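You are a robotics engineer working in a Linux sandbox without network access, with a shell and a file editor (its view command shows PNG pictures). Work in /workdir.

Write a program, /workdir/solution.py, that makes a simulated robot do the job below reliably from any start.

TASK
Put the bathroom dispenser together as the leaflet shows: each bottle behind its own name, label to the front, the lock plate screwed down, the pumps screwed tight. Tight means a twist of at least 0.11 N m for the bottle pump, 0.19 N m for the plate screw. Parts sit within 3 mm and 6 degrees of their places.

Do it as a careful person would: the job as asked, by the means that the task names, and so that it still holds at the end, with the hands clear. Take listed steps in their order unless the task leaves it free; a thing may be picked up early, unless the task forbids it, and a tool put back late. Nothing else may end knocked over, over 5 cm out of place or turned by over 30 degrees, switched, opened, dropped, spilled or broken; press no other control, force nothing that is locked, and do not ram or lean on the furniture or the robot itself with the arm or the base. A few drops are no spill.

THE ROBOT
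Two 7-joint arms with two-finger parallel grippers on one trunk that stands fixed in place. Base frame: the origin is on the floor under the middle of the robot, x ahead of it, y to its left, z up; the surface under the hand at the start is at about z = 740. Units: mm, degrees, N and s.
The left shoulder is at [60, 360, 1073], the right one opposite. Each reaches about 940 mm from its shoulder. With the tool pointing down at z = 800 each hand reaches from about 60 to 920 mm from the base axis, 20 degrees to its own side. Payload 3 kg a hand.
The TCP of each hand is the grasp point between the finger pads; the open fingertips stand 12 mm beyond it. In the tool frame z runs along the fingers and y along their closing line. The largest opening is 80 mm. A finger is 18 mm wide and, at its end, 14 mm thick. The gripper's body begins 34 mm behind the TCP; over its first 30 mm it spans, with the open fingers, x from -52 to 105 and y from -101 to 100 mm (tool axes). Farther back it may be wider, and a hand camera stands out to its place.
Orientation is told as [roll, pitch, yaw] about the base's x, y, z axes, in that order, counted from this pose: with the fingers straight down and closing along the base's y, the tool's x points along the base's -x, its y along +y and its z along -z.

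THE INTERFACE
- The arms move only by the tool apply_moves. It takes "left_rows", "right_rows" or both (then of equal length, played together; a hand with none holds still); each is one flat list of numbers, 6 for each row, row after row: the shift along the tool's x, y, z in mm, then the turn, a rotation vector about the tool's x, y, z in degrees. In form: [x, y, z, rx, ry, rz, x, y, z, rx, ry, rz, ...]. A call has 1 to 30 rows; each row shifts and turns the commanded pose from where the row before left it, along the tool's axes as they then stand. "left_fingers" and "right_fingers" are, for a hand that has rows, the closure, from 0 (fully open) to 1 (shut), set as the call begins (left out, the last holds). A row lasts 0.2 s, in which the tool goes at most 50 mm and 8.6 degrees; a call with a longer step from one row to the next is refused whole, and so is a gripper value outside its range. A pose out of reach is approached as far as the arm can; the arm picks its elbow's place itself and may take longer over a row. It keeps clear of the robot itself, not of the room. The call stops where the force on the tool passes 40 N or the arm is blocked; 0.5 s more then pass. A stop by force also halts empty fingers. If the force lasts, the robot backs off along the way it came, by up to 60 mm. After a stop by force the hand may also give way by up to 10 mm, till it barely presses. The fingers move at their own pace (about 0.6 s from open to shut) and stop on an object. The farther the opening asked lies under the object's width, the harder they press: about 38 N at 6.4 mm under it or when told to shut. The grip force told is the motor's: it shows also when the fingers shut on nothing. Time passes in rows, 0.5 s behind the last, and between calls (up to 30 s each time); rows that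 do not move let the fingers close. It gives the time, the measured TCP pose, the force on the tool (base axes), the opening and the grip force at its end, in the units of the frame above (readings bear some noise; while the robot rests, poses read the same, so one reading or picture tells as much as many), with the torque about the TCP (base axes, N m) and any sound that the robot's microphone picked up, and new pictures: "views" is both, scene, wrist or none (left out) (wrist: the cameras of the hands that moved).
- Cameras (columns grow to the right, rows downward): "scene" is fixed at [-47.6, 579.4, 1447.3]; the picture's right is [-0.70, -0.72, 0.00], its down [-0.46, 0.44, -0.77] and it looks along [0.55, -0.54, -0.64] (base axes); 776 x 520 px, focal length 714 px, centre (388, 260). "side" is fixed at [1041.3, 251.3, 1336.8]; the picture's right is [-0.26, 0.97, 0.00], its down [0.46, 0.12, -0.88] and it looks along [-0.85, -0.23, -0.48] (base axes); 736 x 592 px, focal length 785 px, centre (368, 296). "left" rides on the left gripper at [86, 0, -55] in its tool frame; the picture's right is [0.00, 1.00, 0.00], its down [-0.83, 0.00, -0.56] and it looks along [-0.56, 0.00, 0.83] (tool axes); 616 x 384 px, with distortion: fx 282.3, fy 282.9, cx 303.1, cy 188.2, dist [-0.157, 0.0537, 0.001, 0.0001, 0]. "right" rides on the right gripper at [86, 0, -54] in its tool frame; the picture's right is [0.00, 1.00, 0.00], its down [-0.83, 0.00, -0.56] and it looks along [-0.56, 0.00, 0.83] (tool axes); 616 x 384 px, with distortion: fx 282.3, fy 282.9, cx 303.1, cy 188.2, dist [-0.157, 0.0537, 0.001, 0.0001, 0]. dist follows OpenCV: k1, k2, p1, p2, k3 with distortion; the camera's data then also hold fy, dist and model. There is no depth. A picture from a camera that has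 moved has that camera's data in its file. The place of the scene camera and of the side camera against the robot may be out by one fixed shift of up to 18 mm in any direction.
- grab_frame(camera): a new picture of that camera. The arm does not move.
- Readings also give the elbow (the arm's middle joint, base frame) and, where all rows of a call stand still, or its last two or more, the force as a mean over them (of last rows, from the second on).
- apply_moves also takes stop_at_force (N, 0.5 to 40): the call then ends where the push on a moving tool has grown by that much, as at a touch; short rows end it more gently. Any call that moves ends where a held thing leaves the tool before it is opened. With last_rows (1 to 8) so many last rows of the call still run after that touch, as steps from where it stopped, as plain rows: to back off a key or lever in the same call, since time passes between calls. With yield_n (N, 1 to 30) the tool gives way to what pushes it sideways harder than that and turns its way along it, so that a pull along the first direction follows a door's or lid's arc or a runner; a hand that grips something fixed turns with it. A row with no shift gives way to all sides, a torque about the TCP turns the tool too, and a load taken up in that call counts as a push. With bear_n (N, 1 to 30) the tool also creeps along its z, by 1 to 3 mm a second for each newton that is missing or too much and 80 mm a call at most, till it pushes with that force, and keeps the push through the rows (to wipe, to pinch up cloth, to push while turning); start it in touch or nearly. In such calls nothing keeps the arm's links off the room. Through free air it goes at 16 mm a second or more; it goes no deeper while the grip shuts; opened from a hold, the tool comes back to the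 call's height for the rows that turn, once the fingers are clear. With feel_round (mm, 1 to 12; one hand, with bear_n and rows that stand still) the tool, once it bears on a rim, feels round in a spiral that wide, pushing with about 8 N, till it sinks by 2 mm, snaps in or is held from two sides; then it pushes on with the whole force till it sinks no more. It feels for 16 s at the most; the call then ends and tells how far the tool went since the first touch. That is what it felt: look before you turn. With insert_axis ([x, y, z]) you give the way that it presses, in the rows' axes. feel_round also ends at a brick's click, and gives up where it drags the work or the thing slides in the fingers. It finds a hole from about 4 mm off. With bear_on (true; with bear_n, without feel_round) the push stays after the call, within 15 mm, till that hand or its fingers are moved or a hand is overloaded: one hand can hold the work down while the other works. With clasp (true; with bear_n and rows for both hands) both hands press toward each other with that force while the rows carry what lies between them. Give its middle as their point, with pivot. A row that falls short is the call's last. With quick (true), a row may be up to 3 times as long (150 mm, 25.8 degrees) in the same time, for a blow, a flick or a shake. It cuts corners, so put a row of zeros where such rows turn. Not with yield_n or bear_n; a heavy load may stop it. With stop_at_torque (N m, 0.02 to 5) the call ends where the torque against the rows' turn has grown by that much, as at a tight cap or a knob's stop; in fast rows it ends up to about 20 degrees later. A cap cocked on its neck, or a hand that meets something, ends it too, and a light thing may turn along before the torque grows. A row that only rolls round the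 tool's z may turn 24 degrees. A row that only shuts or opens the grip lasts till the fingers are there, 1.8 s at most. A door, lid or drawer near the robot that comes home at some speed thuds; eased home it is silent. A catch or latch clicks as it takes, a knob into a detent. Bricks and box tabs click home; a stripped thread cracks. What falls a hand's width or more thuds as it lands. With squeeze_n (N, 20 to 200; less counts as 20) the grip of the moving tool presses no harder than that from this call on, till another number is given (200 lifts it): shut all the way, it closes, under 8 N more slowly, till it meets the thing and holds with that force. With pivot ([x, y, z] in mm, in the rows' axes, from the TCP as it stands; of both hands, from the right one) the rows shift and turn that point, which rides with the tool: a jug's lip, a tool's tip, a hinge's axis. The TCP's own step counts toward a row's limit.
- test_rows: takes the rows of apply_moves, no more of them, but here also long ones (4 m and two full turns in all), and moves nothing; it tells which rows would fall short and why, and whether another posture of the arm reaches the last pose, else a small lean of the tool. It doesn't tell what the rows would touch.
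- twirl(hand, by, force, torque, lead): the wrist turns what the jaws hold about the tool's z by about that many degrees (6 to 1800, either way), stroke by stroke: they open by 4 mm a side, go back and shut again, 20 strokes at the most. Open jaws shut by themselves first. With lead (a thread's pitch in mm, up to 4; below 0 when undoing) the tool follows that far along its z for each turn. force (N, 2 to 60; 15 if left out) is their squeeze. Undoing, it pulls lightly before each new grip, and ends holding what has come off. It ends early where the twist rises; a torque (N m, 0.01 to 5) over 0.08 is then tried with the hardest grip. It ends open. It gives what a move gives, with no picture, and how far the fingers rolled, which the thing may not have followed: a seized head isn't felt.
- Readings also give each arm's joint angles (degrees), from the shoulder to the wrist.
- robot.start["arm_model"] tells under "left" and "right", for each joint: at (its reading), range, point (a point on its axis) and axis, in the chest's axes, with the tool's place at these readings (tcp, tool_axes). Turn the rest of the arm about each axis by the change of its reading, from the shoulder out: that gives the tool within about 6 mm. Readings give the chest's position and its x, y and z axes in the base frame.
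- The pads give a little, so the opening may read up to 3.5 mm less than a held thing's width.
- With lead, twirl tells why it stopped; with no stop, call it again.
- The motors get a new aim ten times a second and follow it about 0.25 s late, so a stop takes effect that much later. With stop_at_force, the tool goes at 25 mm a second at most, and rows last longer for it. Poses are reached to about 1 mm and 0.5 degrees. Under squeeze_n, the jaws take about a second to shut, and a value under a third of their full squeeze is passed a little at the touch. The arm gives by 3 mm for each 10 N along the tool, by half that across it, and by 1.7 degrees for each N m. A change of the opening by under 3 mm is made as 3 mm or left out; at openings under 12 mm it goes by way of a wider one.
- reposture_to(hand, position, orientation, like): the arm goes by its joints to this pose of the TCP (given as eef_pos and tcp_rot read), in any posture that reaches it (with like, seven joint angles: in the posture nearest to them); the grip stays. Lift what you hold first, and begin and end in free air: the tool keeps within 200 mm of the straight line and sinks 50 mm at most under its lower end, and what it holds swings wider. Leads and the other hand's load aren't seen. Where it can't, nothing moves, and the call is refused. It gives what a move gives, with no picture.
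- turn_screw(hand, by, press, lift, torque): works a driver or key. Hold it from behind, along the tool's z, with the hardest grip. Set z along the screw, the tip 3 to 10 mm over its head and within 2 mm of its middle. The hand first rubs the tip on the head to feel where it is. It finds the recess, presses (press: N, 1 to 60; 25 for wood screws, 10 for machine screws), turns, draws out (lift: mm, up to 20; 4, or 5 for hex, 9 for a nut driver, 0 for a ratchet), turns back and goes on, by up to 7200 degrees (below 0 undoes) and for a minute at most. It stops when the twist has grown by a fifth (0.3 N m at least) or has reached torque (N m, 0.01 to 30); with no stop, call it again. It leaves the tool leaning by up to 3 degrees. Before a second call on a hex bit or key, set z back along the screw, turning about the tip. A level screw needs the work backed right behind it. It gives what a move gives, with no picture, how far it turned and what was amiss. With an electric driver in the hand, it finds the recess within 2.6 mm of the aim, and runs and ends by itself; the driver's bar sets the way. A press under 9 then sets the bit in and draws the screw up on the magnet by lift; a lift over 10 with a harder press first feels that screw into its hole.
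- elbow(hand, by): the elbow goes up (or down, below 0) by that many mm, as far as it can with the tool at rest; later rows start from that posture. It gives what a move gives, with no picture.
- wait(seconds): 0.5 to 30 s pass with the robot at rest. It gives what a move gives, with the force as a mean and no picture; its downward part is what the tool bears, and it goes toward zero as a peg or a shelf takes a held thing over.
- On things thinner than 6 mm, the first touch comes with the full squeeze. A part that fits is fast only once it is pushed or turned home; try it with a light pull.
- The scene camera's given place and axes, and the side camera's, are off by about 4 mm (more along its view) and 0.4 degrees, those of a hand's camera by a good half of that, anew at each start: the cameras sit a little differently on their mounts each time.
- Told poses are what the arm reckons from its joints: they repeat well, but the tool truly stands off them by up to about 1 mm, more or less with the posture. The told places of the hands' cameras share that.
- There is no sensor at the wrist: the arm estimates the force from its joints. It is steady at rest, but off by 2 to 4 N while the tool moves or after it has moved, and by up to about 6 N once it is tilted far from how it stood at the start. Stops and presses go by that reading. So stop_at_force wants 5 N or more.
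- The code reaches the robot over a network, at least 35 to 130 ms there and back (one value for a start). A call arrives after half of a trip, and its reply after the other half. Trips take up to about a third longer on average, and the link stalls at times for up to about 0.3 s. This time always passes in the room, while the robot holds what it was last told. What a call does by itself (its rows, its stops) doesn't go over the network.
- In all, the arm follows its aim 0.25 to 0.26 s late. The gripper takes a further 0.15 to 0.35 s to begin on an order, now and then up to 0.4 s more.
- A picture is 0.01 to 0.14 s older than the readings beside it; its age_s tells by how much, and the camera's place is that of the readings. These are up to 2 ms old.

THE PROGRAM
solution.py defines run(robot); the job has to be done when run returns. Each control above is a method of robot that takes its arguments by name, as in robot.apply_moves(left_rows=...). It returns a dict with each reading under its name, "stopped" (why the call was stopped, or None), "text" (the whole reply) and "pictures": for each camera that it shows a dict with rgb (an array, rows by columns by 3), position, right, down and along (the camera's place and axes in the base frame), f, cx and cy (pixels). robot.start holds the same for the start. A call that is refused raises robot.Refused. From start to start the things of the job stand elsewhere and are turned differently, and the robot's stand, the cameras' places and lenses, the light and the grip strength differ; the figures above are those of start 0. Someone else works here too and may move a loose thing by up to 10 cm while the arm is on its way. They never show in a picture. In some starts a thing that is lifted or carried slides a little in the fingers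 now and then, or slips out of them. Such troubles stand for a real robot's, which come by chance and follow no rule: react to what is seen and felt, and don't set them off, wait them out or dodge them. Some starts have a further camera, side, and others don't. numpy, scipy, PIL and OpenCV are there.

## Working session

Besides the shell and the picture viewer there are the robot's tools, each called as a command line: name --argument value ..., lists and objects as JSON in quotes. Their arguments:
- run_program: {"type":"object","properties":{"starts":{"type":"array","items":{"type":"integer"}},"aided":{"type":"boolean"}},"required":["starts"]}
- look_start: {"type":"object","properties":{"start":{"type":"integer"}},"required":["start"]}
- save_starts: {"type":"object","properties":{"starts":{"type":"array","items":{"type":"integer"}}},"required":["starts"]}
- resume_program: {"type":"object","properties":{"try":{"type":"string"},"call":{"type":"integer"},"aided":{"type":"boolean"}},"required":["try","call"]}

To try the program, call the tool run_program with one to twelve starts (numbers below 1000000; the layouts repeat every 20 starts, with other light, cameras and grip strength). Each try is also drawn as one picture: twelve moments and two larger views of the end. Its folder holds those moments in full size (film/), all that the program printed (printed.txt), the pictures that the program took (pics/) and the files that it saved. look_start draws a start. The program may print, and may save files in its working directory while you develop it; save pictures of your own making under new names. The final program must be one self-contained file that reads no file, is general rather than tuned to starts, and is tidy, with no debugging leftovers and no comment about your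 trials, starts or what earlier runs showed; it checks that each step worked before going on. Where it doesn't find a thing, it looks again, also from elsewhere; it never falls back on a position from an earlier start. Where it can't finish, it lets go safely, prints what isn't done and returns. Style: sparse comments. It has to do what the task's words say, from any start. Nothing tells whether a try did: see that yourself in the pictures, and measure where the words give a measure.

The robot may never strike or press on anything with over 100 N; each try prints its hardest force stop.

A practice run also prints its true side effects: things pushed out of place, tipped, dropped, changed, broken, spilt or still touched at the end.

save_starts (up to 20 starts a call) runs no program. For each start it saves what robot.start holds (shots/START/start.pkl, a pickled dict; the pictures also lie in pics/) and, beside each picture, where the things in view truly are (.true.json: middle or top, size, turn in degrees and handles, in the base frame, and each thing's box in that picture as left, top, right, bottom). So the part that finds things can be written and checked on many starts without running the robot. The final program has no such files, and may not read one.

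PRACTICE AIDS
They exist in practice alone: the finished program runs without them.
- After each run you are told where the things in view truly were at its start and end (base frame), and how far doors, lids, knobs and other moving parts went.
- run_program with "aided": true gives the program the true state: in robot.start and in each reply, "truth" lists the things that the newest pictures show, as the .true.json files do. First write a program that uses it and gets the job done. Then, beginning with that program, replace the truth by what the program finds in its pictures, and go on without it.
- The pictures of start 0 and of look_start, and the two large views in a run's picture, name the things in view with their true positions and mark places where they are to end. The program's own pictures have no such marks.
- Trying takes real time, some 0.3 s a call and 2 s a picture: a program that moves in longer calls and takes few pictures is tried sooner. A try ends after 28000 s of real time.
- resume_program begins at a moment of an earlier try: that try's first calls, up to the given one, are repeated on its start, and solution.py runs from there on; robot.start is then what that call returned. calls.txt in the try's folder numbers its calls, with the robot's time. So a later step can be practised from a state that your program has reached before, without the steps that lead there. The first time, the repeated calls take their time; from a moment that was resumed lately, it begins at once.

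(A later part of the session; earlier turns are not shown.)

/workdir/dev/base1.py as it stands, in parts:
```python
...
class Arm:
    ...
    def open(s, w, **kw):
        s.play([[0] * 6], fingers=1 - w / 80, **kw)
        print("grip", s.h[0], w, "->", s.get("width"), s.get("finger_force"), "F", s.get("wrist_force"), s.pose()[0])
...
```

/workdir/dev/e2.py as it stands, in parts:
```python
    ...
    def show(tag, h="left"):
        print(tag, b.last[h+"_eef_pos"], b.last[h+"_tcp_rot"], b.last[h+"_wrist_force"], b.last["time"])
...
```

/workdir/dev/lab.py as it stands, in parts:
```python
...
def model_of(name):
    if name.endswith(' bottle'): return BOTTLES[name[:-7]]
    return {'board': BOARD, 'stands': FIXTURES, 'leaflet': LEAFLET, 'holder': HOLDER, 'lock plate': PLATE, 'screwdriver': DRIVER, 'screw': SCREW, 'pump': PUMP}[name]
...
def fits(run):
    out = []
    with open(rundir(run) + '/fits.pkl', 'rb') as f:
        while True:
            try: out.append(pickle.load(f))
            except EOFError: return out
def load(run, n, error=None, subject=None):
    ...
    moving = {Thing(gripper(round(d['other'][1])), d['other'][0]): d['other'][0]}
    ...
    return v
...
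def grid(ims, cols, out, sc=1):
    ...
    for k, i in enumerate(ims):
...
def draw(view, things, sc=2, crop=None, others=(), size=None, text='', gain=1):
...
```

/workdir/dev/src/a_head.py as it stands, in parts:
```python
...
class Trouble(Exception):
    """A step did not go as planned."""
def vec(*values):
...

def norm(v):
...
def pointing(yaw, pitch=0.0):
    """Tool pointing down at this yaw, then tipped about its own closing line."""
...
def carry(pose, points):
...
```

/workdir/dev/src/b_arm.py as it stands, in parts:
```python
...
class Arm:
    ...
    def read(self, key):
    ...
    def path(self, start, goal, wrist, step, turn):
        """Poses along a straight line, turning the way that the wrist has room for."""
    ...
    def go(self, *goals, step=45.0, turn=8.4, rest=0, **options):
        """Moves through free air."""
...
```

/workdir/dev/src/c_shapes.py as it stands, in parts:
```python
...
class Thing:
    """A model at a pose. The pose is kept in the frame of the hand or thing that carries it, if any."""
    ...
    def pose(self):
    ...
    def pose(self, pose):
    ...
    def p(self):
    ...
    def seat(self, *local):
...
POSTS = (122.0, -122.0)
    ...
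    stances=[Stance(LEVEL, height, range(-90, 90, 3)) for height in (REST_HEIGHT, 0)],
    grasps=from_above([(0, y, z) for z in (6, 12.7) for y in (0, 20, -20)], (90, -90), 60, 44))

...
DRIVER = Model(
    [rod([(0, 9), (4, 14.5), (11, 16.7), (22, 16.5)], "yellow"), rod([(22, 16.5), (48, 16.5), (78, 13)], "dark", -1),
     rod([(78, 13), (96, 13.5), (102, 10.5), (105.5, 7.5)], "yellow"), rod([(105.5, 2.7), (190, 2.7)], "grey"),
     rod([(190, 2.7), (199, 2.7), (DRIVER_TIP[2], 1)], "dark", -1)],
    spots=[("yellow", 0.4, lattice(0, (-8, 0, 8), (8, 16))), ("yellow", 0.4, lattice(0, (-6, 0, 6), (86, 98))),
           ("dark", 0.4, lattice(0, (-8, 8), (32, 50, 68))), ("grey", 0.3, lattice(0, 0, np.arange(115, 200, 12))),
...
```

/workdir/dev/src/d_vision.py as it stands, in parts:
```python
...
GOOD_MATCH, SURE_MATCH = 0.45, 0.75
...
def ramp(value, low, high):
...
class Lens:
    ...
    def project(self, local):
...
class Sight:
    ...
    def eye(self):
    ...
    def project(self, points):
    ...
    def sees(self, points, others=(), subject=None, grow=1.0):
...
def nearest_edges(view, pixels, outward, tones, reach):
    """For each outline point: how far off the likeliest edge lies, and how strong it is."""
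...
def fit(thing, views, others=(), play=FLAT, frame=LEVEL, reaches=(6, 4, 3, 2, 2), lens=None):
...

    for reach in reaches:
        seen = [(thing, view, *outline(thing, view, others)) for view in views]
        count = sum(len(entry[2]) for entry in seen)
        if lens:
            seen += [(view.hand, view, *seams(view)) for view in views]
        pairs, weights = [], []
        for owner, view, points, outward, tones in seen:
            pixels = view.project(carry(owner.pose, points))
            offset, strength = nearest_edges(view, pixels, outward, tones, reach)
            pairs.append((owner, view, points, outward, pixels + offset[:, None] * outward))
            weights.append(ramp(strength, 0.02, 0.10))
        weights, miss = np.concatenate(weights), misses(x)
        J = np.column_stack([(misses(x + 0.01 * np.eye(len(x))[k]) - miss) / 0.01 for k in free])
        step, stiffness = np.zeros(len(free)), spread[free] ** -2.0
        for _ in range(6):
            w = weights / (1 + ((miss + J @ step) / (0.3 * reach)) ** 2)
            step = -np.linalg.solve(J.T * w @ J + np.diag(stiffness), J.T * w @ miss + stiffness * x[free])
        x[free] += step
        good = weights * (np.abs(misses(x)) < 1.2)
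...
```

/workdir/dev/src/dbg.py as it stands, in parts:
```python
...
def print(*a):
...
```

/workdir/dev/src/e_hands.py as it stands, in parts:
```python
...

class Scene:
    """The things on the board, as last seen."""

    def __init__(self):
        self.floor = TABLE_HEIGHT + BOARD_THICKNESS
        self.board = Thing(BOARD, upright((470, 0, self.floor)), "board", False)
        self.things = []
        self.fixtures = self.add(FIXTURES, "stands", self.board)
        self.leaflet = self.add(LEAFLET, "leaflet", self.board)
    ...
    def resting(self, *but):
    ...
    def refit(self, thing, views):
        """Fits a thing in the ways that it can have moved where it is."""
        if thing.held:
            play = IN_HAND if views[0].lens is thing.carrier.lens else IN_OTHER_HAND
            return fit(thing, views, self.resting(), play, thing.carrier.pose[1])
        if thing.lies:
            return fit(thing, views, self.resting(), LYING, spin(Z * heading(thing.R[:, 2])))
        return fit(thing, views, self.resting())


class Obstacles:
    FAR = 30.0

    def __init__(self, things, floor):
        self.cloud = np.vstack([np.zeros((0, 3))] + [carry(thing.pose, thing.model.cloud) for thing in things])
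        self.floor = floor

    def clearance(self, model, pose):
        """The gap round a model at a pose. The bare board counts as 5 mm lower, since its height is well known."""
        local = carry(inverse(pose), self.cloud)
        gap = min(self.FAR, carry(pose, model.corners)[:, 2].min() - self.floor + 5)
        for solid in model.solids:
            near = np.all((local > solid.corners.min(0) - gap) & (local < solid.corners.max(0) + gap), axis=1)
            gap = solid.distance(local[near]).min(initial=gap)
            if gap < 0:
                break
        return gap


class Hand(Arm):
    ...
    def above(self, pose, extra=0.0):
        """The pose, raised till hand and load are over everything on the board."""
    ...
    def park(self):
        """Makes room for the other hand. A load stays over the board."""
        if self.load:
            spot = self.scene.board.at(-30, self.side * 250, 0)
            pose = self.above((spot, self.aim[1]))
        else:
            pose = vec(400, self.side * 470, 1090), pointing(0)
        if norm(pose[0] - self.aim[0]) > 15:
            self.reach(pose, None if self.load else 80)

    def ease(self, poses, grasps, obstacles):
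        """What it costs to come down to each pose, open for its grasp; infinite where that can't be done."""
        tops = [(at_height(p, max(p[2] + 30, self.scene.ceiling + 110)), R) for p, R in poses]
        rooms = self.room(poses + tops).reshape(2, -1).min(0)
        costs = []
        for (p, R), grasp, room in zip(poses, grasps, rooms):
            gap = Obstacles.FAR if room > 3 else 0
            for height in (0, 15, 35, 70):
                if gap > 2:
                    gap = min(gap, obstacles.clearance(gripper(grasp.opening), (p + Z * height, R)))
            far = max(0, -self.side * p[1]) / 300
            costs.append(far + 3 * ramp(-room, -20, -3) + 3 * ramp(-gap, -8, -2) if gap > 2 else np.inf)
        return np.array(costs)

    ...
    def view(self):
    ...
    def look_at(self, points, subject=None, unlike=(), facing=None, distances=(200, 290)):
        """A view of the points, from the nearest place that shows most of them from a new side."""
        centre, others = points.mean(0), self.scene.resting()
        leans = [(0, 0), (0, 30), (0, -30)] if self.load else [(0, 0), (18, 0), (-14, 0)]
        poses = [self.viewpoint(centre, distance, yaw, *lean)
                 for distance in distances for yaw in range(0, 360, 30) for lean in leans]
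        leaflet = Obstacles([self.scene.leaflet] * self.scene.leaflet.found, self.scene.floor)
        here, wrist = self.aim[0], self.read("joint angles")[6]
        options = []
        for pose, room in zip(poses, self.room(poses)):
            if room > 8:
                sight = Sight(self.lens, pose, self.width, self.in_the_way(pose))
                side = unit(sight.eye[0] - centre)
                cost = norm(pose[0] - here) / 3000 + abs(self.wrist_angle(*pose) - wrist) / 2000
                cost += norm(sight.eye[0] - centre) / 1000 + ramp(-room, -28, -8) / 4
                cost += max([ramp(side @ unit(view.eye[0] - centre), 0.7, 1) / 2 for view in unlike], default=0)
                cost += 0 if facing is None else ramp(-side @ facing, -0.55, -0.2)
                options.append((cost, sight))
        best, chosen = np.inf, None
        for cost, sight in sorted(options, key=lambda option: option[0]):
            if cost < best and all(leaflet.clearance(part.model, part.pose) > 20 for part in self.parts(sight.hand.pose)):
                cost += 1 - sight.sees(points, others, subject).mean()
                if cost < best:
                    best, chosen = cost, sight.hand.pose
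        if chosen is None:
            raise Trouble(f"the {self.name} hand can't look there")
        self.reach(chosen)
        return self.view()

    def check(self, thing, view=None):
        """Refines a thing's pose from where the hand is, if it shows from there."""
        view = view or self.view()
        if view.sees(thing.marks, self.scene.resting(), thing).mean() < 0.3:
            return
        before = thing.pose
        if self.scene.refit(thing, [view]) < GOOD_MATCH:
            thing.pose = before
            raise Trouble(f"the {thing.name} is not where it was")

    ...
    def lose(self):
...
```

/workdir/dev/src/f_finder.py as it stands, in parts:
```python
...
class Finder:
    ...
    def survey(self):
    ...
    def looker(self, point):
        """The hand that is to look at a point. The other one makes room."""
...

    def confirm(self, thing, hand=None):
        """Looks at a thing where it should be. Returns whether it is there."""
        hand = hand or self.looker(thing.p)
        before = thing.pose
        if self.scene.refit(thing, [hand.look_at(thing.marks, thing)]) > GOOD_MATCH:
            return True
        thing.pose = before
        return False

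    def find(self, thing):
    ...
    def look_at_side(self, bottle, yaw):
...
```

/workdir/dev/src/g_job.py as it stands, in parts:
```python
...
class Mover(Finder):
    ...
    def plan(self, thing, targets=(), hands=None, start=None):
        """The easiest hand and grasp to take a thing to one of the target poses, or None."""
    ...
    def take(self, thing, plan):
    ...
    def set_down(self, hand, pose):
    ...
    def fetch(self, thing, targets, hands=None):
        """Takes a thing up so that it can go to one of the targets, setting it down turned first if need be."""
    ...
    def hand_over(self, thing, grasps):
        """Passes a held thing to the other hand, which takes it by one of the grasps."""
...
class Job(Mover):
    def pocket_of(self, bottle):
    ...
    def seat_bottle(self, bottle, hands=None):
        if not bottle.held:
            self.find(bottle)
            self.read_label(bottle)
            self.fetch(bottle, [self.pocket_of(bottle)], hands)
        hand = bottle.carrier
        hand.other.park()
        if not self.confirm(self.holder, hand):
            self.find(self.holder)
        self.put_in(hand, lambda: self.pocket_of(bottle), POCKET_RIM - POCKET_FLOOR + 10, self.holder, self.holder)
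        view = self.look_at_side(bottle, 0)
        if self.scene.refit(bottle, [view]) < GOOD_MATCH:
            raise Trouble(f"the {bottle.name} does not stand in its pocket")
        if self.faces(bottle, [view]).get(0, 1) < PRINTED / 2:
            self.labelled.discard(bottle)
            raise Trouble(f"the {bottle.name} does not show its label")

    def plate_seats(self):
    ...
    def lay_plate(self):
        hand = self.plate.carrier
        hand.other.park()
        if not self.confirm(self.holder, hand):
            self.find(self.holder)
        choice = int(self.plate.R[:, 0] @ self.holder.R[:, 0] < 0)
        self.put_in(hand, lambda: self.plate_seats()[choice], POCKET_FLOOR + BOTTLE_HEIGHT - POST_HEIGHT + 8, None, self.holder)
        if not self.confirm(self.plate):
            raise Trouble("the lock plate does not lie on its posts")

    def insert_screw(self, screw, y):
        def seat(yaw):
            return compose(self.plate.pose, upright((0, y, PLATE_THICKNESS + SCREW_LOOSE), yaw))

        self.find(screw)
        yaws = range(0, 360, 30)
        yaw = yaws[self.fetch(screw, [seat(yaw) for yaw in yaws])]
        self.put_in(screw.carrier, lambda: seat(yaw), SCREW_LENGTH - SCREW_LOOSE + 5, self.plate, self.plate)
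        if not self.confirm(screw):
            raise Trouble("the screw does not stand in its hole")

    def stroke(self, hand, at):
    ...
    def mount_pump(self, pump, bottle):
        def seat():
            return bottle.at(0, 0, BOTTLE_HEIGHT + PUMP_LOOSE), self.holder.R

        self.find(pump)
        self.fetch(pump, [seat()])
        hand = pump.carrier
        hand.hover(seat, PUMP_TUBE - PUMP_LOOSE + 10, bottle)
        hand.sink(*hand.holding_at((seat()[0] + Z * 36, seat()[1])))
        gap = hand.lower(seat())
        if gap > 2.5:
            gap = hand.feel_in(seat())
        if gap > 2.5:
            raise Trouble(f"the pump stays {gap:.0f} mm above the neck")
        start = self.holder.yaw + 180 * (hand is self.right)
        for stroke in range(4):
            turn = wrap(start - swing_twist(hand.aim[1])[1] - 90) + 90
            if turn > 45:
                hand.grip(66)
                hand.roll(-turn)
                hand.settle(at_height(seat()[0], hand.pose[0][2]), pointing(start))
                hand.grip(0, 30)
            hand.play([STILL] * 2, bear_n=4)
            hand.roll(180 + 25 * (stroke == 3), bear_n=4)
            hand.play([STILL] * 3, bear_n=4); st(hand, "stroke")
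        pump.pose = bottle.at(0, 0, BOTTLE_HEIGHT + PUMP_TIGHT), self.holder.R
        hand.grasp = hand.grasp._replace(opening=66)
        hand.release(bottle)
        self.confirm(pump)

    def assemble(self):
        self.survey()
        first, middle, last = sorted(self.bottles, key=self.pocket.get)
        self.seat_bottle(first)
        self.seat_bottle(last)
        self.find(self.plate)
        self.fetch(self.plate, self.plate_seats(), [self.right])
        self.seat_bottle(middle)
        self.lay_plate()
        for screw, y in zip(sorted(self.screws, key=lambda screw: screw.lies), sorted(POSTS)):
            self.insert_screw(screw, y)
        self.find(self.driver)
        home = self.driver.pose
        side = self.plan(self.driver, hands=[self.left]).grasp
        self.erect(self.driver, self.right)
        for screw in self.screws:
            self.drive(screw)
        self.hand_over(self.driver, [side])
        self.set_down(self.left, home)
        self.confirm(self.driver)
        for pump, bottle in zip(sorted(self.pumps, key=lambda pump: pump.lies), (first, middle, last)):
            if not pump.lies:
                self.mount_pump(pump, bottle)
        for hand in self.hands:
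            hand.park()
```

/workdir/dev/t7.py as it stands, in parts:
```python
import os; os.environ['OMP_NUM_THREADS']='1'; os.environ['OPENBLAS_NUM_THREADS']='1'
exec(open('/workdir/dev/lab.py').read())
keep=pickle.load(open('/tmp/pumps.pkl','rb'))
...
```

```bash
cd /workdir; tail -n 42 runs/020_start26/log.txt | head -24 | cut -c1-190; echo; sed -n '/# seat_bottle lotion/,$p' runs/020_start23/log.txt | cut -c1-165 | grep -v '^ *File\|^    [a-z]\|~~' | tail -n 92
```

```text
 118   faces lotion bottle yaw -2 {0: 0.26} | err  -0.8   0.4   2.0 tyaw 0 tilt 0
 118 # seat_bottle shampoo bottle call 66
 118 # find shampoo bottle call 66
 122  view 25 left [443.5 350.4 943.7] [0.1, 18.0, 0.0] q [ -1  -7   3 144   1  60   1] elb [ 104  357 1397]
 122   fit shampoo bo m0.83 v25 [403.7 349.8 750.2] yaw -0.6 tilt 0.0 d [0.1 0.1 0. ] 0.5  | err   0.7  -0.2   0.2 tyaw 0 tilt 0
 122 # read_label shampoo bottle call 68
 122 # fetch shampoo bottle   call 68
 122   plan shampoo bottle ('1.56', 'right', 'yaw 89', array([  0.,   0., 104.]), 0) 0.2s
 126 # pick shampoo bottle  call 70
 132    >> right hand out of reach, approached as far as the arm can: row 19 (row 19: the arm would meet the other arm; short by 29.0 mm and 
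 132 Traceback (most recent call last):
  File "solution.py", line 1656, in run
    job.assemble()
    ~~~~~~~~~~~~^^
  File "solution.py", line 1555, in assemble
    self.seat_bottle(last)
    ~~~~~~~~~~~~~~~~^^^^^^
  File "solution.py", line 1629, in g
    r = f(self, *a, **k)
  File "solution.py", line 1453, in seat_bottle
    self.fetch(bottle, [self.pocket_of(bottle)], hands)
    ~~~~~~~~~~^^^^^^^^^^^^^^^^^^^^^^^^^^^^^^^^^^^^^^^^^
  File "solution.py", line 1629, in g
    r = f(self, *a, **k)

 125 # release holder call 61
 133  view 24 right [ 413.3 -106.3  948.2] [-0.1, -14.3, -29.8] q [  0 -12  39 152 -10  33  78] elb [  56 -308 1395]
 133   fit lotion bot m0.85 v24 [ 462.5 -119.8  762. ] yaw 0.0 tilt 0.2 d [-0.5 -0.2  0. ] 0.1  | err  -0.8   0.1  -0.0 tyaw 0 tilt 0
 133   faces lotion bottle yaw 0 {0: 0.27} | err  -0.8   0.1  -0.0 tyaw 0 tilt 0
 133 # seat_bottle shampoo bottle call 66
 133 # find shampoo bottle call 66
 140  view 25 left [329.7 191.8 941.5] [0.2, 17.8, -29.8] q [  1 -21  32 156  12  60  -8] elb [  12  316 1393]
 140   fit shampoo bo m0.90 v25 [293.9 211.9 749.5] yaw 83.5 tilt 0.0 d [0.6 0.2 0. ] 0.5  | err  -0.1  -0.1  -0.5 tyaw 83 tilt 0
 140 # read_label shampoo bottle call 70
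 140 # fetch shampoo bottle   call 70
 140   plan shampoo bottle ('0.77', 'right', 'yaw 173', array([  0.,   0., 104.]), 0) 0.1s
 142 # pick shampoo bottle  call 71
 151  view 26 right [294.6 211.9 929.1] [0.2, 0.2, 173.4] q [  54   22   14  111   -8   48 -101] elb [ 157 -191 1335]
 151   fit shampoo bo m0.80 v26 [294.1 211.6 749.5] yaw 83.5 tilt 0.0 d [ 0.2 -0.3  0. ] 0.0  | err   0.1  -0.4  -0.5 tyaw 83 tilt 0
 153  view 27 right [294.2 211.3 907.2] [0.2, -0.3, 173.4] q [  54   24   14  112   -8   45 -100] elb [ 163 -184 1328]
 153   fit shampoo bo m0.73 v27 [293.8 211.6 749.5] yaw 83.4 tilt 0.0 d [-0.3 -0.   0. ] 0.0  | err  -0.2  -0.4  -0.5 tyaw 83 tilt 0
 158   sink -> False r [293.6 211.6 854.5] [0.1, 0.2, 173.4] F [-1.0, -0.8, 1.4] Tz 0.11 w 65.6
 161   close_on -> None r [294.  211.5 853.5] [0.1, 0.2, 173.4] F [0.4, 0.0, 1.2] Tz 0.16 w 49.6
 166  view 28 right [ 413.   142.7 1021.4] [-0.1, 0.2, -150.2] q [  40   14   16  108   -5   58 -152] elb [ 164 -243 1360]
 166   fit holder     m1.00 v28 [462.6 -50.5 749.5] yaw 0.1 tilt 0.0 d [ 0.5 -0.5  0. ] 0.2  | err  -0.4  -0.5   1.5 tyaw 0 tilt 0
 166 # hover   holder call 86
 171  view 29 right [ 463.    19.7 1022.2] [0.3, -0.1, 90.5] q [ 38   4   6 121   0  55 -47] elb [ 138 -290 1382]
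 171   fit shampoo bo m0.94 v29 [462.2  20.3 918.4] yaw 0.5 tilt 0.8 d [-0.3  0.8  0.2] 0.8 HELD | err  -0.2   0.1  -0.6 tyaw 1 tilt 1
 171   fit holder     m1.00 v29 [462.7 -50.5 749.5] yaw 0.1 tilt 0.0 d [0.1 0.  0. ] 0.1  | err  -0.3  -0.5   1.5 tyaw 0 tilt 0
 173  view 30 right [462.8  17.3 900.9] [-0.4, -0.6, 90.1] q [ 42  15   1 127   0  38 -47] elb [ 178 -252 1358]
 173   fit shampoo bo m0.95 v30 [463.1  19.2 796.8] yaw -0.1 tilt 0.4 d [-0.2  0.3 -0.3] 0.6 HELD | err   0.1  -0.4  -0.2 tyaw 0 tilt 1
 173   fit holder     m0.99 v30 [462.9 -50.5 749.5] yaw -0.0 tilt 0.0 d [0.2 0.  0. ] 0.1  | err  -0.1  -0.5   1.5 tyaw 0 tilt 0
 179   sink -> False r [462.6  18.7 869.8] [-0.5, -0.1, 90.1] F [-0.2, -0.4, 1.0] Tz -0.05 w 49.6
 180   lower -> 0.1 r [463.   19.4 865.7] [-0.4, 0.2, 90.1] F [-1.0, -1.8, 7.8] Tz -0.02 w 49.6
 180 # release holder call 96
 188  view 31 right [409.3  19.6 948.6] [-0.3, -13.8, 0.2] q [ 51   2  -2 139 -20  32  65] elb [ 121 -290 1386]
 188   fit shampoo bo m0.89 v31 [462.6  19.  761.6] yaw -0.0 tilt 0.4 d [-0.7 -0.8  0. ] 0.0  | err  -0.4  -0.6  -0.4 tyaw 0 tilt 0
 188   faces shampoo bottle yaw -0 {0: 0.4} | err  -0.4  -0.6  -0.4 tyaw 0 tilt 0
 188 # find lock plate call 101
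 191  view 32 right [388.4 -72.8 932.8] [0.1, 17.9, -30.0] q [ 44  -2  -8 143  22  48  51] elb [ 117 -320 1392]
 191   fit lock plate m1.00 v32 [357.2 -50.8 761.5] yaw 0.1 tilt 0.0 d [-0.5 -0.7  0. ] 0.1  | err  -0.8  -0.8  -0.0 tyaw 0 tilt 0
 191 # fetch lock plate   call 103
 191   plan lock plate ('0.00', 'right', 'yaw 90', array([0., 0., 6.]), 0) 0.1s
 191 # pick lock plate  call 103
 197  view 33 right [357.2 -50.8 930.6] [0.1, 0.2, 90.2] q [ 50  -6  -4 150  -1  37 -44] elb [  94 -328 1396]
 197   fit lock plate m1.00 v33 [357.4 -50.8 761.5] yaw 0.0 tilt 0.0 d [ 0.2 -0.   0. ] 0.0  | err  -0.6  -0.8  -0.0 tyaw 0 tilt 0
 199  view 34 right [358.  -50.7 790.4] [-0.2, -0.2, 90.2] q [ 53  17  -5 150   7  13 -49] elb [ 169 -228 1351]
 199   fit lock plate m0.81 v34 [358.1 -51.  761.5] yaw 0.2 tilt 0.0 d [ 0.7 -0.2  0. ] 0.2  | err   0.1  -1.0  -0.0 tyaw 0 tilt 0
 201   sink -> False r [357.8 -51.  767.5] [-0.1, -0.2, 90.2] F [-0.1, -1.0, 0.9] Tz 0.03 w 59.6
 203   close_on -> None r [357.7 -51.  767.6] [-0.1, -0.2, 90.2] F [-0.6, -0.8, 1.0] Tz 0.05 w 43.3
 206 # seat_bottle shower gel bottle call 112
 206 # find shower gel bottle call 112
 212  view 35 left [488.8 163.2 942.6] [0.1, 18.0, -29.8] q [ -4   8  29 128  -6  64   0] elb [ 177  327 1376]
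 212   fit shower gel m0.96 v35 [453.8 182.8 749.5] yaw 54.6 tilt 0.0 d [ 0.2 -0.2  0. ] 0.9  | err  -0.2  -0.2  -0.5 tyaw 55 tilt 0
 212 # read_label shower gel bottle call 115
 212 # fetch shower gel bottle   call 115
 212   plan shower gel bottle ('0.17', 'left', 'yaw -35', array([  0.,   0., 104.]), 0) 0.1s
 212 # pick shower gel bottle  call 115
 215  view 36 left [454.  183.  930.1] [0.0, -0.1, -35.6] q [ -4  -7  29 149   6  37 -16] elb [  96  323 1395]
 215   fit shower gel m0.85 v36 [454.1 182.8 749.5] yaw 54.7 tilt 0.0 d [ 0.3 -0.   0. ] 0.1  | err   0.1  -0.2  -0.5 tyaw 55 tilt 0
 217  view 37 left [454.2 182.5 907. ] [0.0, -0.1, -35.1] q [ -5  -3  29 150   3  33 -13] elb [ 118  324 1392]
 217   fit shower gel m0.76 v37 [454.2 182.4 749.5] yaw 54.6 tilt 0.0 d [ 0.  -0.4  0. ] 0.1  | err   0.2  -0.6  -0.5 tyaw 55 tilt 0
 220   sink -> False l [454.4 183.4 853.7] [0.0, -0.1, -35.1] F [0.7, -1.0, 0.8] Tz 0.16 w 66.0
 224   close_on -> None l [454.6 182.3 853.7] [0.0, -0.1, -35.1] F [-0.5, -0.1, -0.3] Tz -0.04 w 50.0
 230  view 38 left [ 265.6 -101.1 1021. ] [0.0, 0.3, -60.2] q [ 12  -6  53 131   6  54   1] elb [  61  293 1393]
 230   fit holder     m0.94 v38 [462.7 -50.  749.5] yaw 0.1 tilt 0.0 d [-0.3  0.5  0. ] 0.1  | err  -0.3   0.0   1.5 tyaw 0 tilt 0
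 230 # hover   holder call 129
 234  view 39 left [ 463.2  -50.4 1021.3] [-0.2, 0.2, -89.7] q [  1  11  46 116  -9  57 -38] elb [ 174  298 1373]
 234   fit shower gel m0.85 v39 [462.8 -49.2 918.4] yaw 0.6 tilt 1.1 d [0.  0.4 1.4] 0.9 HELD | err   0.1  -1.5   0.3 tyaw 0 tilt 0
 237  view 40 left [463.4 -49.2 899.8] [0.0, -0.7, -90.2] q [  6  23  40 122 -21  42 -30] elb [ 236  287 1338]
 237   fit shower gel m0.86 v40 [463.4 -50.2 796.8] yaw 0.2 tilt 0.1 d [-0.  -0.6 -0.1] 0.3 HELD | err  -0.6  -1.1   0.8 tyaw 0 tilt 1
 242   sink -> False l [462.8 -49.5 867.7] [0.1, -0.7, -90.2] F [1.2, -0.1, 1.7] Tz -0.02 w 50.0
 245    >> stopped in row 5 (left hand): the force on the tool changed by as much as was asked; the commanded pose now lies on the row's line
 245   lower -> 1.3 l [462.7 -49.6 865.8] [0.0, -0.7, -90.2] F [2.2, -0.7, 2.2] Tz 0.02 w 50.0
 245 # release holder call 139
 251  view 41 left [411.5 -36.  950.5] [0.2, -14.1, -30.1] q [ 12   3  36 139 -15  25  31] elb [ 132  295 1385]
 251   fit shower gel m0.83 v41 [460.7 -48.7 762.8] yaw -3.2 tilt 0.1 d [-2.   1.9  0. ] 3.4  | err  -2.2   1.4   0.8 tyaw 0 tilt 0
 251   faces shower gel bottle yaw -3 {0: 0.44} | err  -2.2   1.4   0.8 tyaw 0 tilt 0
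 251 # lay_plate call 144
 260  view 42 right [324.5   1.3 944.6] [0.1, 0.1, 60.0] q [ 50  -5   4 146   1  40  -7] elb [  89 -317 1395]
 260   fit holder     m1.00 v42 [462.8 -50.  749.5] yaw 0.0 tilt 0.0 d [ 0.2 -0.1  0. ] 0.1  | err  -0.2  -0.0   1.5 tyaw 0 tilt 0
 260 # hover    call 148
 262  view 43 right [462.1 -50.6 931.3] [0.1, -0.2, 90.1] q [ 42   5  -4 135   1  40 -53] elb [ 146 -291 1380]
 262   fit lock plate m0.53 v43 [462.  -50.  925.2] yaw -0.1 tilt 0.1 d [-0.   0.5 -0.1] 0.3 HELD | err  -1.0  -0.1  -0.3 tyaw 0 tilt 0
 264  view 44 right [462.3 -50.3 909.6] [0.1, -0.2, 90.1] q [ 42   8  -4 136   1  37 -53] elb [ 156 -282 1375]
 264   fit lock plate m0.65 v44 [462.2 -49.7 903.4] yaw -0.1 tilt 0.1 d [-0.   0.  -0.1] 0.1 HELD | err  -0.8   0.3  -1.1 tyaw 0 tilt 0
 270    >> stopped in row 6 (right hand): the force on the tool changed by as much as was asked; the commanded pose now lies on the row's lin
 270   sink -> True r [463.4 -50.8 883.5] [0.1, -0.2, 90.0] F [1.2, 0.6, 1.6] Tz 0.03 w 43.3
 270   lower -> 5.9 r [463.4 -50.8 883.5] [0.1, -0.2, 90.0] F [1.2, 0.6, 1.6] Tz 0.03 w 43.3
 287    >> the right tool went since the first touch: [1.6, -0.2, 0.0]
 288   sink -> False r [464.5 -51.1 883.2] [0.0, -0.4, 89.8] F [1.2, 1.8, 5.2] Tz 0.02 w 43.3
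 289    >> stopped in row 4 (right hand): the force on the tool changed by as much as was asked; the commanded pose now lies on the row's lin
 289   lower -> 5.6 r [464.3 -51.6 883.2] [0.2, -0.2, 89.7] F [-0.4, -0.6, -0.1] Tz -0.09 w 43.3
 289   feel_in -> 5.6 r [464.3 -51.6 883.2] [0.2, -0.2, 89.7] F [-0.4, -0.6, -0.1] Tz -0.09 w 43.3
 289 Traceback (most recent call last):
<run_path>.Trouble: the lock plate stays 6 mm above its place
```

```bash
cd /workdir; cat > /tmp/a.py <<'EOF'
exec(open('/workdir/dev/lab.py').read())
ims=[]
for s in range(20):
    f=f'/workdir/shots/{s}/pics/000_side.png'
    if not os.path.exists(f): f=f'/workdir/shots/{s}/pics/000_scene.png'
    im=cv2.resize(cv2.imread(f)[:,:,::-1],(330,250),interpolation=cv2.INTER_AREA).copy(); cv2.putText(im,str(s),(3,16),0,0.6,(255,0,0),2); ims.append(im)
grid(ims,5,'m1.png')
EOF
python3 /tmp/a.py; python3 -c "
import pickle
for s in range(20):
    d=pickle.load(open(f'/workdir/shots/{s}/start.pkl','rb')); print(s,d['left_eef_pos'],d['right_eef_pos'],d['chest position'],end=' | ')"
```

```text
0 [482.7, 268.7, 1089.5] [555.4, -101.7, 1065.3] [0.1, 0.0, 1073.0] | 1 [556.2, 165.9, 1035.1] [524.8, -379.7, 1128.3] [-0.2, -0.0, 1073.0] | 2 [408.6, 43.3, 1052.0] [500.2, -306.5, 1046.8] [0.2, -0.1, 1073.1] | 3 [588.1, 255.9, 1111.6] [558.1, -346.1, 1085.8] [-0.0, -0.0, 1073.1] | 4 [490.4, 308.3, 1123.2] [517.9, -211.2, 1108.5] [0.1, 0.0, 1072.9] | 5 [618.6, 285.8, 1098.9] [577.0, -240.4, 1089.0] [0.1, -0.0, 1073.0] | 6 [445.7, 326.7, 1041.0] [619.4, -132.3, 1042.1] [-0.1, -0.1, 1072.9] | 7 [496.3, 137.6, 1070.2] [573.5, -382.9, 1087.8] [0.0, 0.1, 1073.0] | 8 [589.6, 269.5, 1114.8] [619.9, -309.9, 1059.5] [-0.0, -0.0, 1073.1] | 9 [602.0, 129.2, 1101.5] [541.1, -282.1, 1060.3] [0.0, 0.2, 1073.2] | 10 [574.9, 237.2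, 1103.4] [546.8, -311.6, 1099.6] [0.1, 0.0, 1072.9] | 11 [528.7, 122.6, 1112.9] [554.9, -374.2, 1056.2] [0.0, -0.0, 1073.1] | 12 [569.3, 121.5, 1107.8] [452.8, -289.9, 1113.7] [0.1, 0.2, 1073.0] | 13 [626.5, 156.5, 1091.9] [425.6, -290.4, 1059.6] [-0.2, 0.1, 1073.0] | 14 [580.8, 121.5, 1043.5] [440.7, -344.5, 1116.6] [0.0, -0.1, 1072.8] | 15 [614.0, 255.8, 1109.3] [524.4, -225.2, 1081.5] [0.1, -0.1, 1072.9] | 16 [517.7, 149.6, 1113.8] [575.5, -263.1, 1074.4] [0.1, -0.2, 1073.1] | 17 [482.3, 220.6, 1078.0] [546.0, -155.2, 1039.1] [-0.1, 0.1, 1073.0] | 18 [409.1, 35.8, 1084.4] [434.7, -313.7, 1099.9] [0.1, 0.1, 1073.0] | 19 [626.6, 148.8, 1102.9] [495.8, -334.6, 1103.8] [0.0, 0.1, 1073.2] | 
```

View /workdir/viz/m1.png

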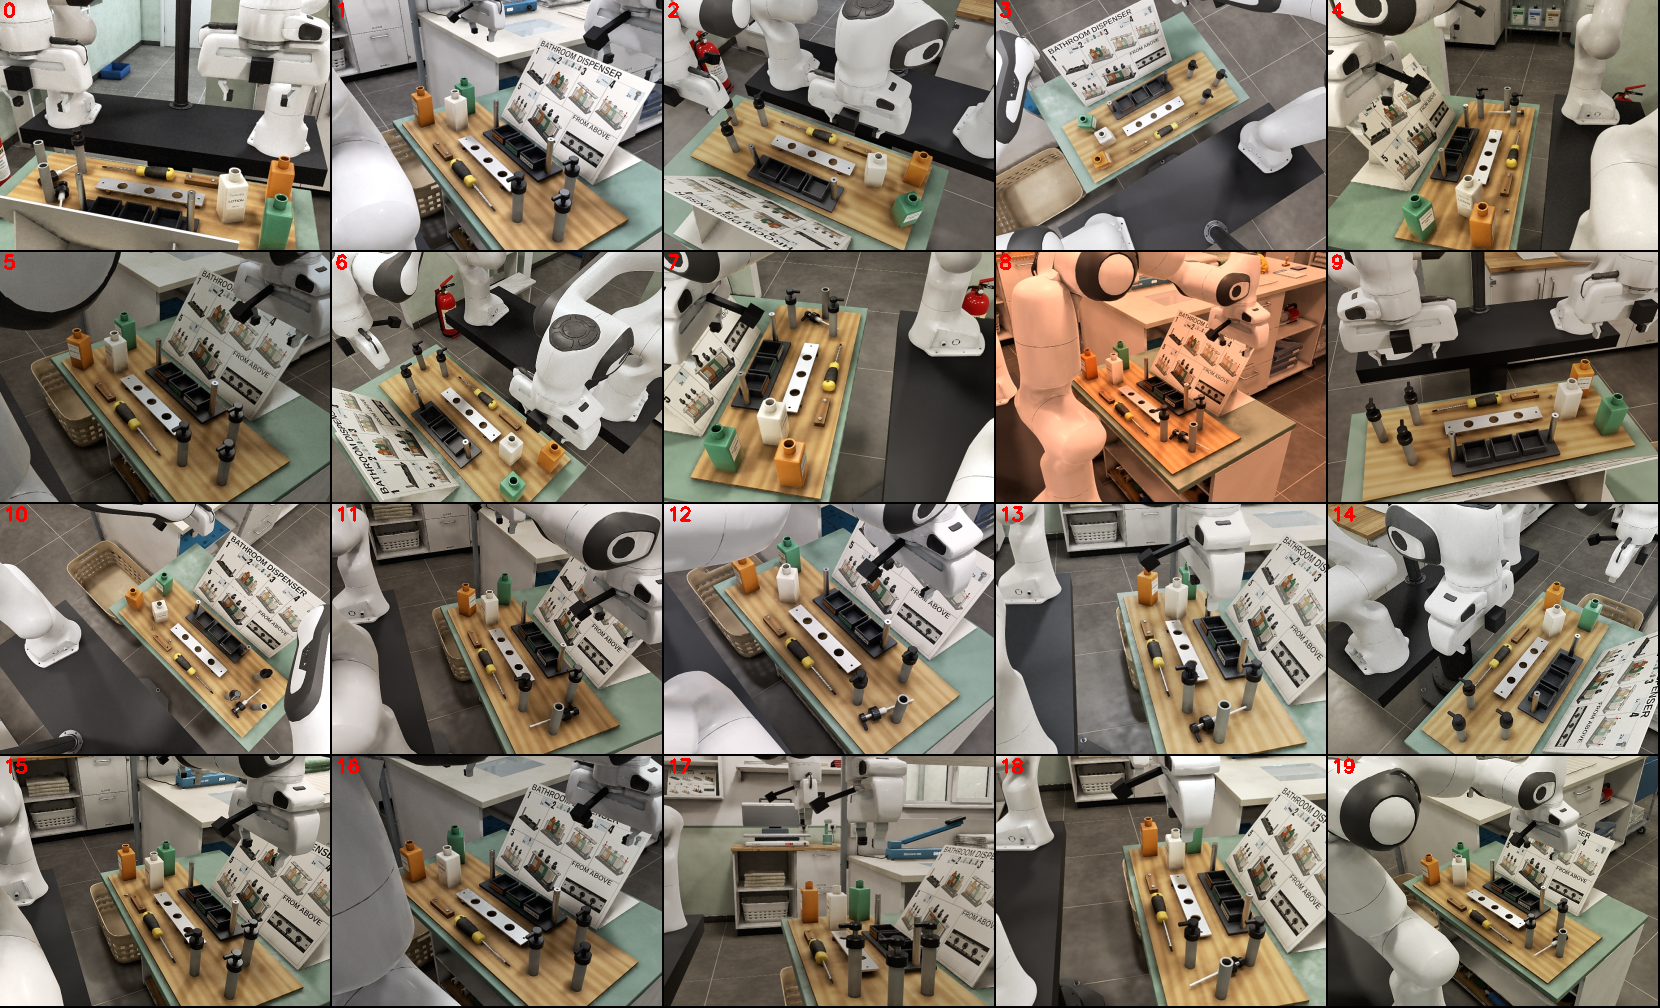

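```bash
cd /workdir; cat > dev/show.py <<'EOF'
# show.py run view[:name] ... : overlays of the fits made on those views
exec(open('/workdir/dev/lab.py').read())
run=sys.argv[1]; F=fits(run); ims=[]; sc=float(os.environ.get('SC',1)); size=os.environ.get('SIZE'); gain=float(os.environ.get('GAIN',1))
for a in sys.argv[2:]:
    n,_,name=a.partition(':'); n=int(n)
    fs=[f for f in F if n in f['views'] and name in f['name']]
    if not fs: ims.append(draw(load(run,n),[],sc=sc,text=str(n),gain=gain)); continue
    last={f['name']:f for f in fs}; ts=[]; 
    held=[f for f in last.values() if f['held']]
    T={k:Thing(model_of(k),f['after'],k) for k,f in last.items()}
    v=load(run,n,fs[-1]['error'],T[held[0]['name']] if held else None)
    o=[Thing(model_of(k),p,k) for k,p in fs[-1]['others'] if k not in T or (k in('screw','pump'))]
    t=T[fs[-1]['name']]
    at=t.at(*eval(os.environ['AT'])) if 'AT' in os.environ else t.middle
    ims.append(draw(v,list(T.values()) if not os.environ.get('RAW') else [],sc=sc,others=o,crop=at if size else None,size=size and tuple(map(int,size.split('x'))),text='%d %s'%(n,' '.join('%s %.2f'%(k[:6],f['match']) for k,f in last.items())),gain=gain))
grid(ims,int(os.environ.get('COLS',2)),'m1.png')
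EOF
SC=1.3 python3 dev/show.py 23 41 30 44 39
```

```text
(no output)
```

View /workdir/viz/m1.png

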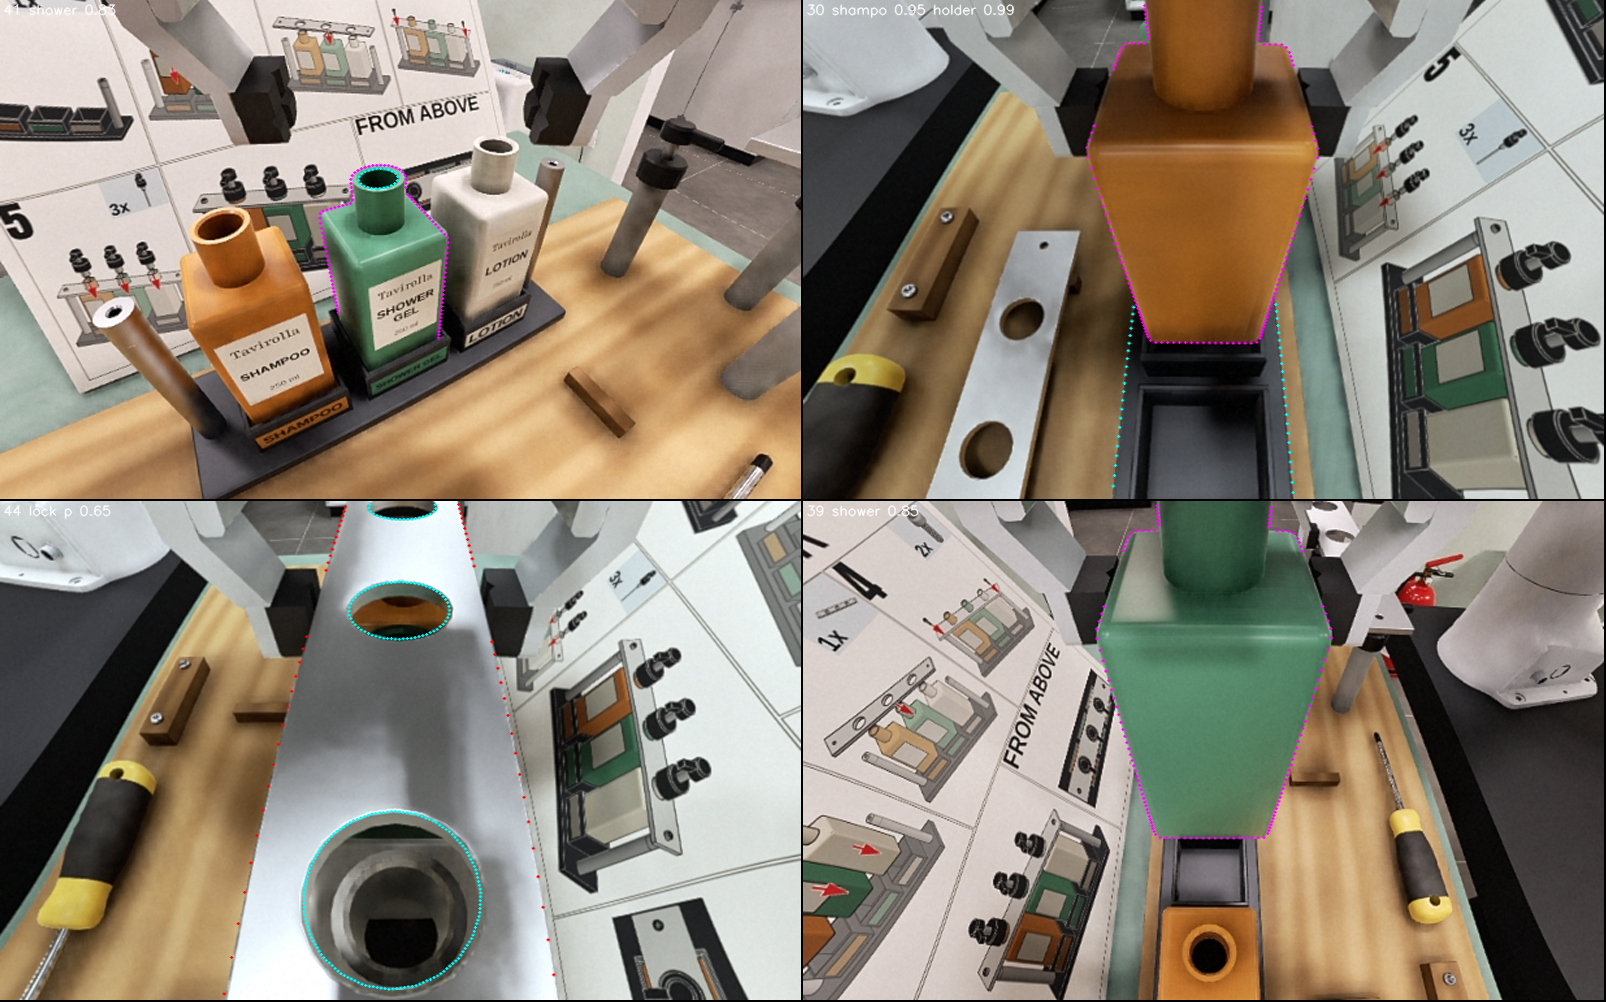

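```bash
cd /workdir; cat > dev/ed.py <<'EOF'
D='/workdir/dev/src/'
def sub(p,a,b):
    s=open(D+p).read(); assert a in s,(p,a); open(D+p,'w').write(s.replace(a,b))
def between(p,a,b,new):
    s=open(D+p).read(); i=s.index(a); j=s.index(b,i+1) if b else len(s); open(D+p,'w').write(s[:i]+new+s[j:])
EOF
python3 - <<'EOF'
exec(open('/workdir/dev/ed.py').read())
sub('c_shapes.py','for z in (6, 12.7) for y','for z in (10, 12.7) for y')
sub('d_vision.py','''            pixels = view.project(carry(owner.pose, points))
            offset, strength = nearest_edges(view, pixels, outward, tones, reach)
            pairs.append((owner, view, points, outward, pixels + offset[:, None] * outward))
''','''            world = carry(owner.pose, points)
            near = 170 / np.linalg.norm(world - view.eye[0], axis=1, keepdims=True)
            pixels, zoom = view.project(world), np.clip(near, 1, 3 if owner is thing else 1)
            offset, strength = nearest_edges(view, pixels, outward * zoom, tones, reach)
            pairs.append((owner, view, points, outward / zoom, pixels + offset[:, None] * outward * zoom))
''')
sub('e_hands.py','pose = vec(400, self.side * 470, 1090), pointing(0)','pose = vec(400, self.side * 540, 1090), pointing(0)')
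sub('e_hands.py','''            gap = Obstacles.FAR if room > 3 else 0
''','''            gap = Obstacles.FAR if room > 3 and self.side * p[1] > -ACROSS else 0
''')
sub('e_hands.py','''            far = max(0, -self.side * p[1]) / 300
            costs.append(far + 3 * ramp(-room, -20, -3) + 3''','''            far = ramp(-self.side * p[1], 0, ACROSS)
            costs.append(far + 1.5 * ramp(-room, -18, -3) + 3''')
sub('e_hands.py','''            if room > 8:
''','''            if room > 8 and self.side * pose[0][1] > -ACROSS:
''')
sub('e_hands.py','''class Scene:''','''ACROSS = 270.0


class Scene:''')
sub('f_finder.py','''    def confirm(self, thing, hand=None):
        """Looks at a thing where it should be. Returns whether it is there."""
        hand = hand or self.looker(thing.p)
        before = thing.pose
        if self.scene.refit(thing, [hand.look_at(thing.marks, thing)]) > GOOD_MATCH:
            return True
        thing.pose = before
        return False
''','''    def confirm(self, thing, hand=None):
        """Looks at a thing where it should be. Returns whether it is there."""
        hand = hand or self.looker(thing.p)
        return self.scene.shows(thing, [hand.look_at(thing.marks, thing)])
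''')
sub('e_hands.py','''class Obstacles:''','''    def shows(self, thing, views):
        """Whether the views show a thing about where it should be. If so, its pose is refined."""
        before = thing.pose
        if self.refit(thing, views) < GOOD_MATCH:
            thing.pose = before
        return thing.match >= GOOD_MATCH


class Obstacles:''')
sub('e_hands.py','''views, self.resting())


    def shows''','''views, self.resting())

    def shows''')
sub('e_hands.py','''        if view.sees(thing.marks, self.scene.resting(), thing).mean() < 0.3:
            return
        before = thing.pose
        if self.scene.refit(thing, [view]) < GOOD_MATCH:
            thing.pose = before
            raise''','''        in_view = view.sees(thing.marks, self.scene.resting(), thing).mean() > 0.3
        if in_view and not self.scene.shows(thing, [view]):
            raise''')
sub('g_job.py','''        view = self.look_at_side(bottle, 0)
        if self.scene.refit(bottle, [view]) < GOOD_MATCH:
            raise Trouble(f"the {bottle.name} does not stand in its pocket")
''','''        view = self.look_at_side(bottle, 0)
        if not self.scene.shows(bottle, [view]):
            raise Trouble(f"the {bottle.name} does not stand in its pocket")
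        bottle.pose = self.pocket_of(bottle)
''')
sub('g_job.py','''POST_HEIGHT + 8, None, self.holder)
''','''POST_HEIGHT + 8, None, self.holder, 3.5)
        self.plate.pose = self.plate_seats()[choice]
''')
between('g_job.py','    def assemble(self):',None,'''    def attempt(self, step, *arguments):
        for _ in range(3):
            try:
                return step(*arguments)
            except Trouble as trouble:
                print(f"Trying again: {trouble}.")
                self.recover()
        raise Trouble("gave up")

    def recover(self):
        for hand in self.hands:
            if hand.load and hand.width < 0.5 * hand.grasp.width:
                hand.lose()
            hand.go(hand.above(hand.aim), step=15.0)

    def take_plate(self):
        self.find(self.plate)
        self.fetch(self.plate, self.plate_seats(), [self.right])

    def take_driver(self):
        if not self.driver.held:
            self.find(self.driver)
            self.home = self.driver.pose
            self.take(self.driver, self.plan(self.driver, hands=[self.left]))
            self.side = self.left.grasp
        self.hand_over(self.driver, DRIVER.grasps)

    def return_driver(self):
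        if self.driver.carrier is self.right:
            self.hand_over(self.driver, [self.side])
        self.set_down(self.left, self.home)
        self.confirm(self.driver)

    def assemble(self):
        self.survey()
        first, middle, last = sorted(self.bottles, key=self.pocket.get)
        self.attempt(self.seat_bottle, first)
        self.attempt(self.seat_bottle, last)
        self.attempt(self.take_plate)
        self.attempt(self.seat_bottle, middle)
        self.attempt(self.lay_plate)
        for screw, y in zip(sorted(self.screws, key=lambda screw: screw.lies), sorted(POSTS)):
            self.attempt(self.insert_screw, screw, y)
        self.attempt(self.take_driver)
        for screw in self.screws:
            self.attempt(self.drive, screw)
        self.attempt(self.return_driver)
        for pump, bottle in zip(sorted(self.pumps, key=lambda pump: pump.lies), (first, middle, last)):
            if not pump.lies:
                self.attempt(self.mount_pump, pump, bottle)
        for hand in self.hands:
            hand.park()
''')
sub('g_job.py','''        self.find(screw)
        yaws = range(0, 360, 30)
        yaw = yaws[self.fetch(screw, [seat(yaw) for yaw in yaws])]
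''','''        yaws = range(0, 360, 30)
        if not screw.held:
            self.find(screw)
            self.yaw = yaws[self.fetch(screw, [seat(yaw) for yaw in yaws])]
        yaw = self.yaw
''')
sub('g_job.py','''        self.find(pump)
        self.fetch(pump, [seat()])
''','''        if not pump.held:
            self.find(pump)
            self.fetch(pump, [seat()])
''')
EOF
dev/mk.sh dev/src/dbg.py dev/e14.py
```

```text
1695 solution.py
```

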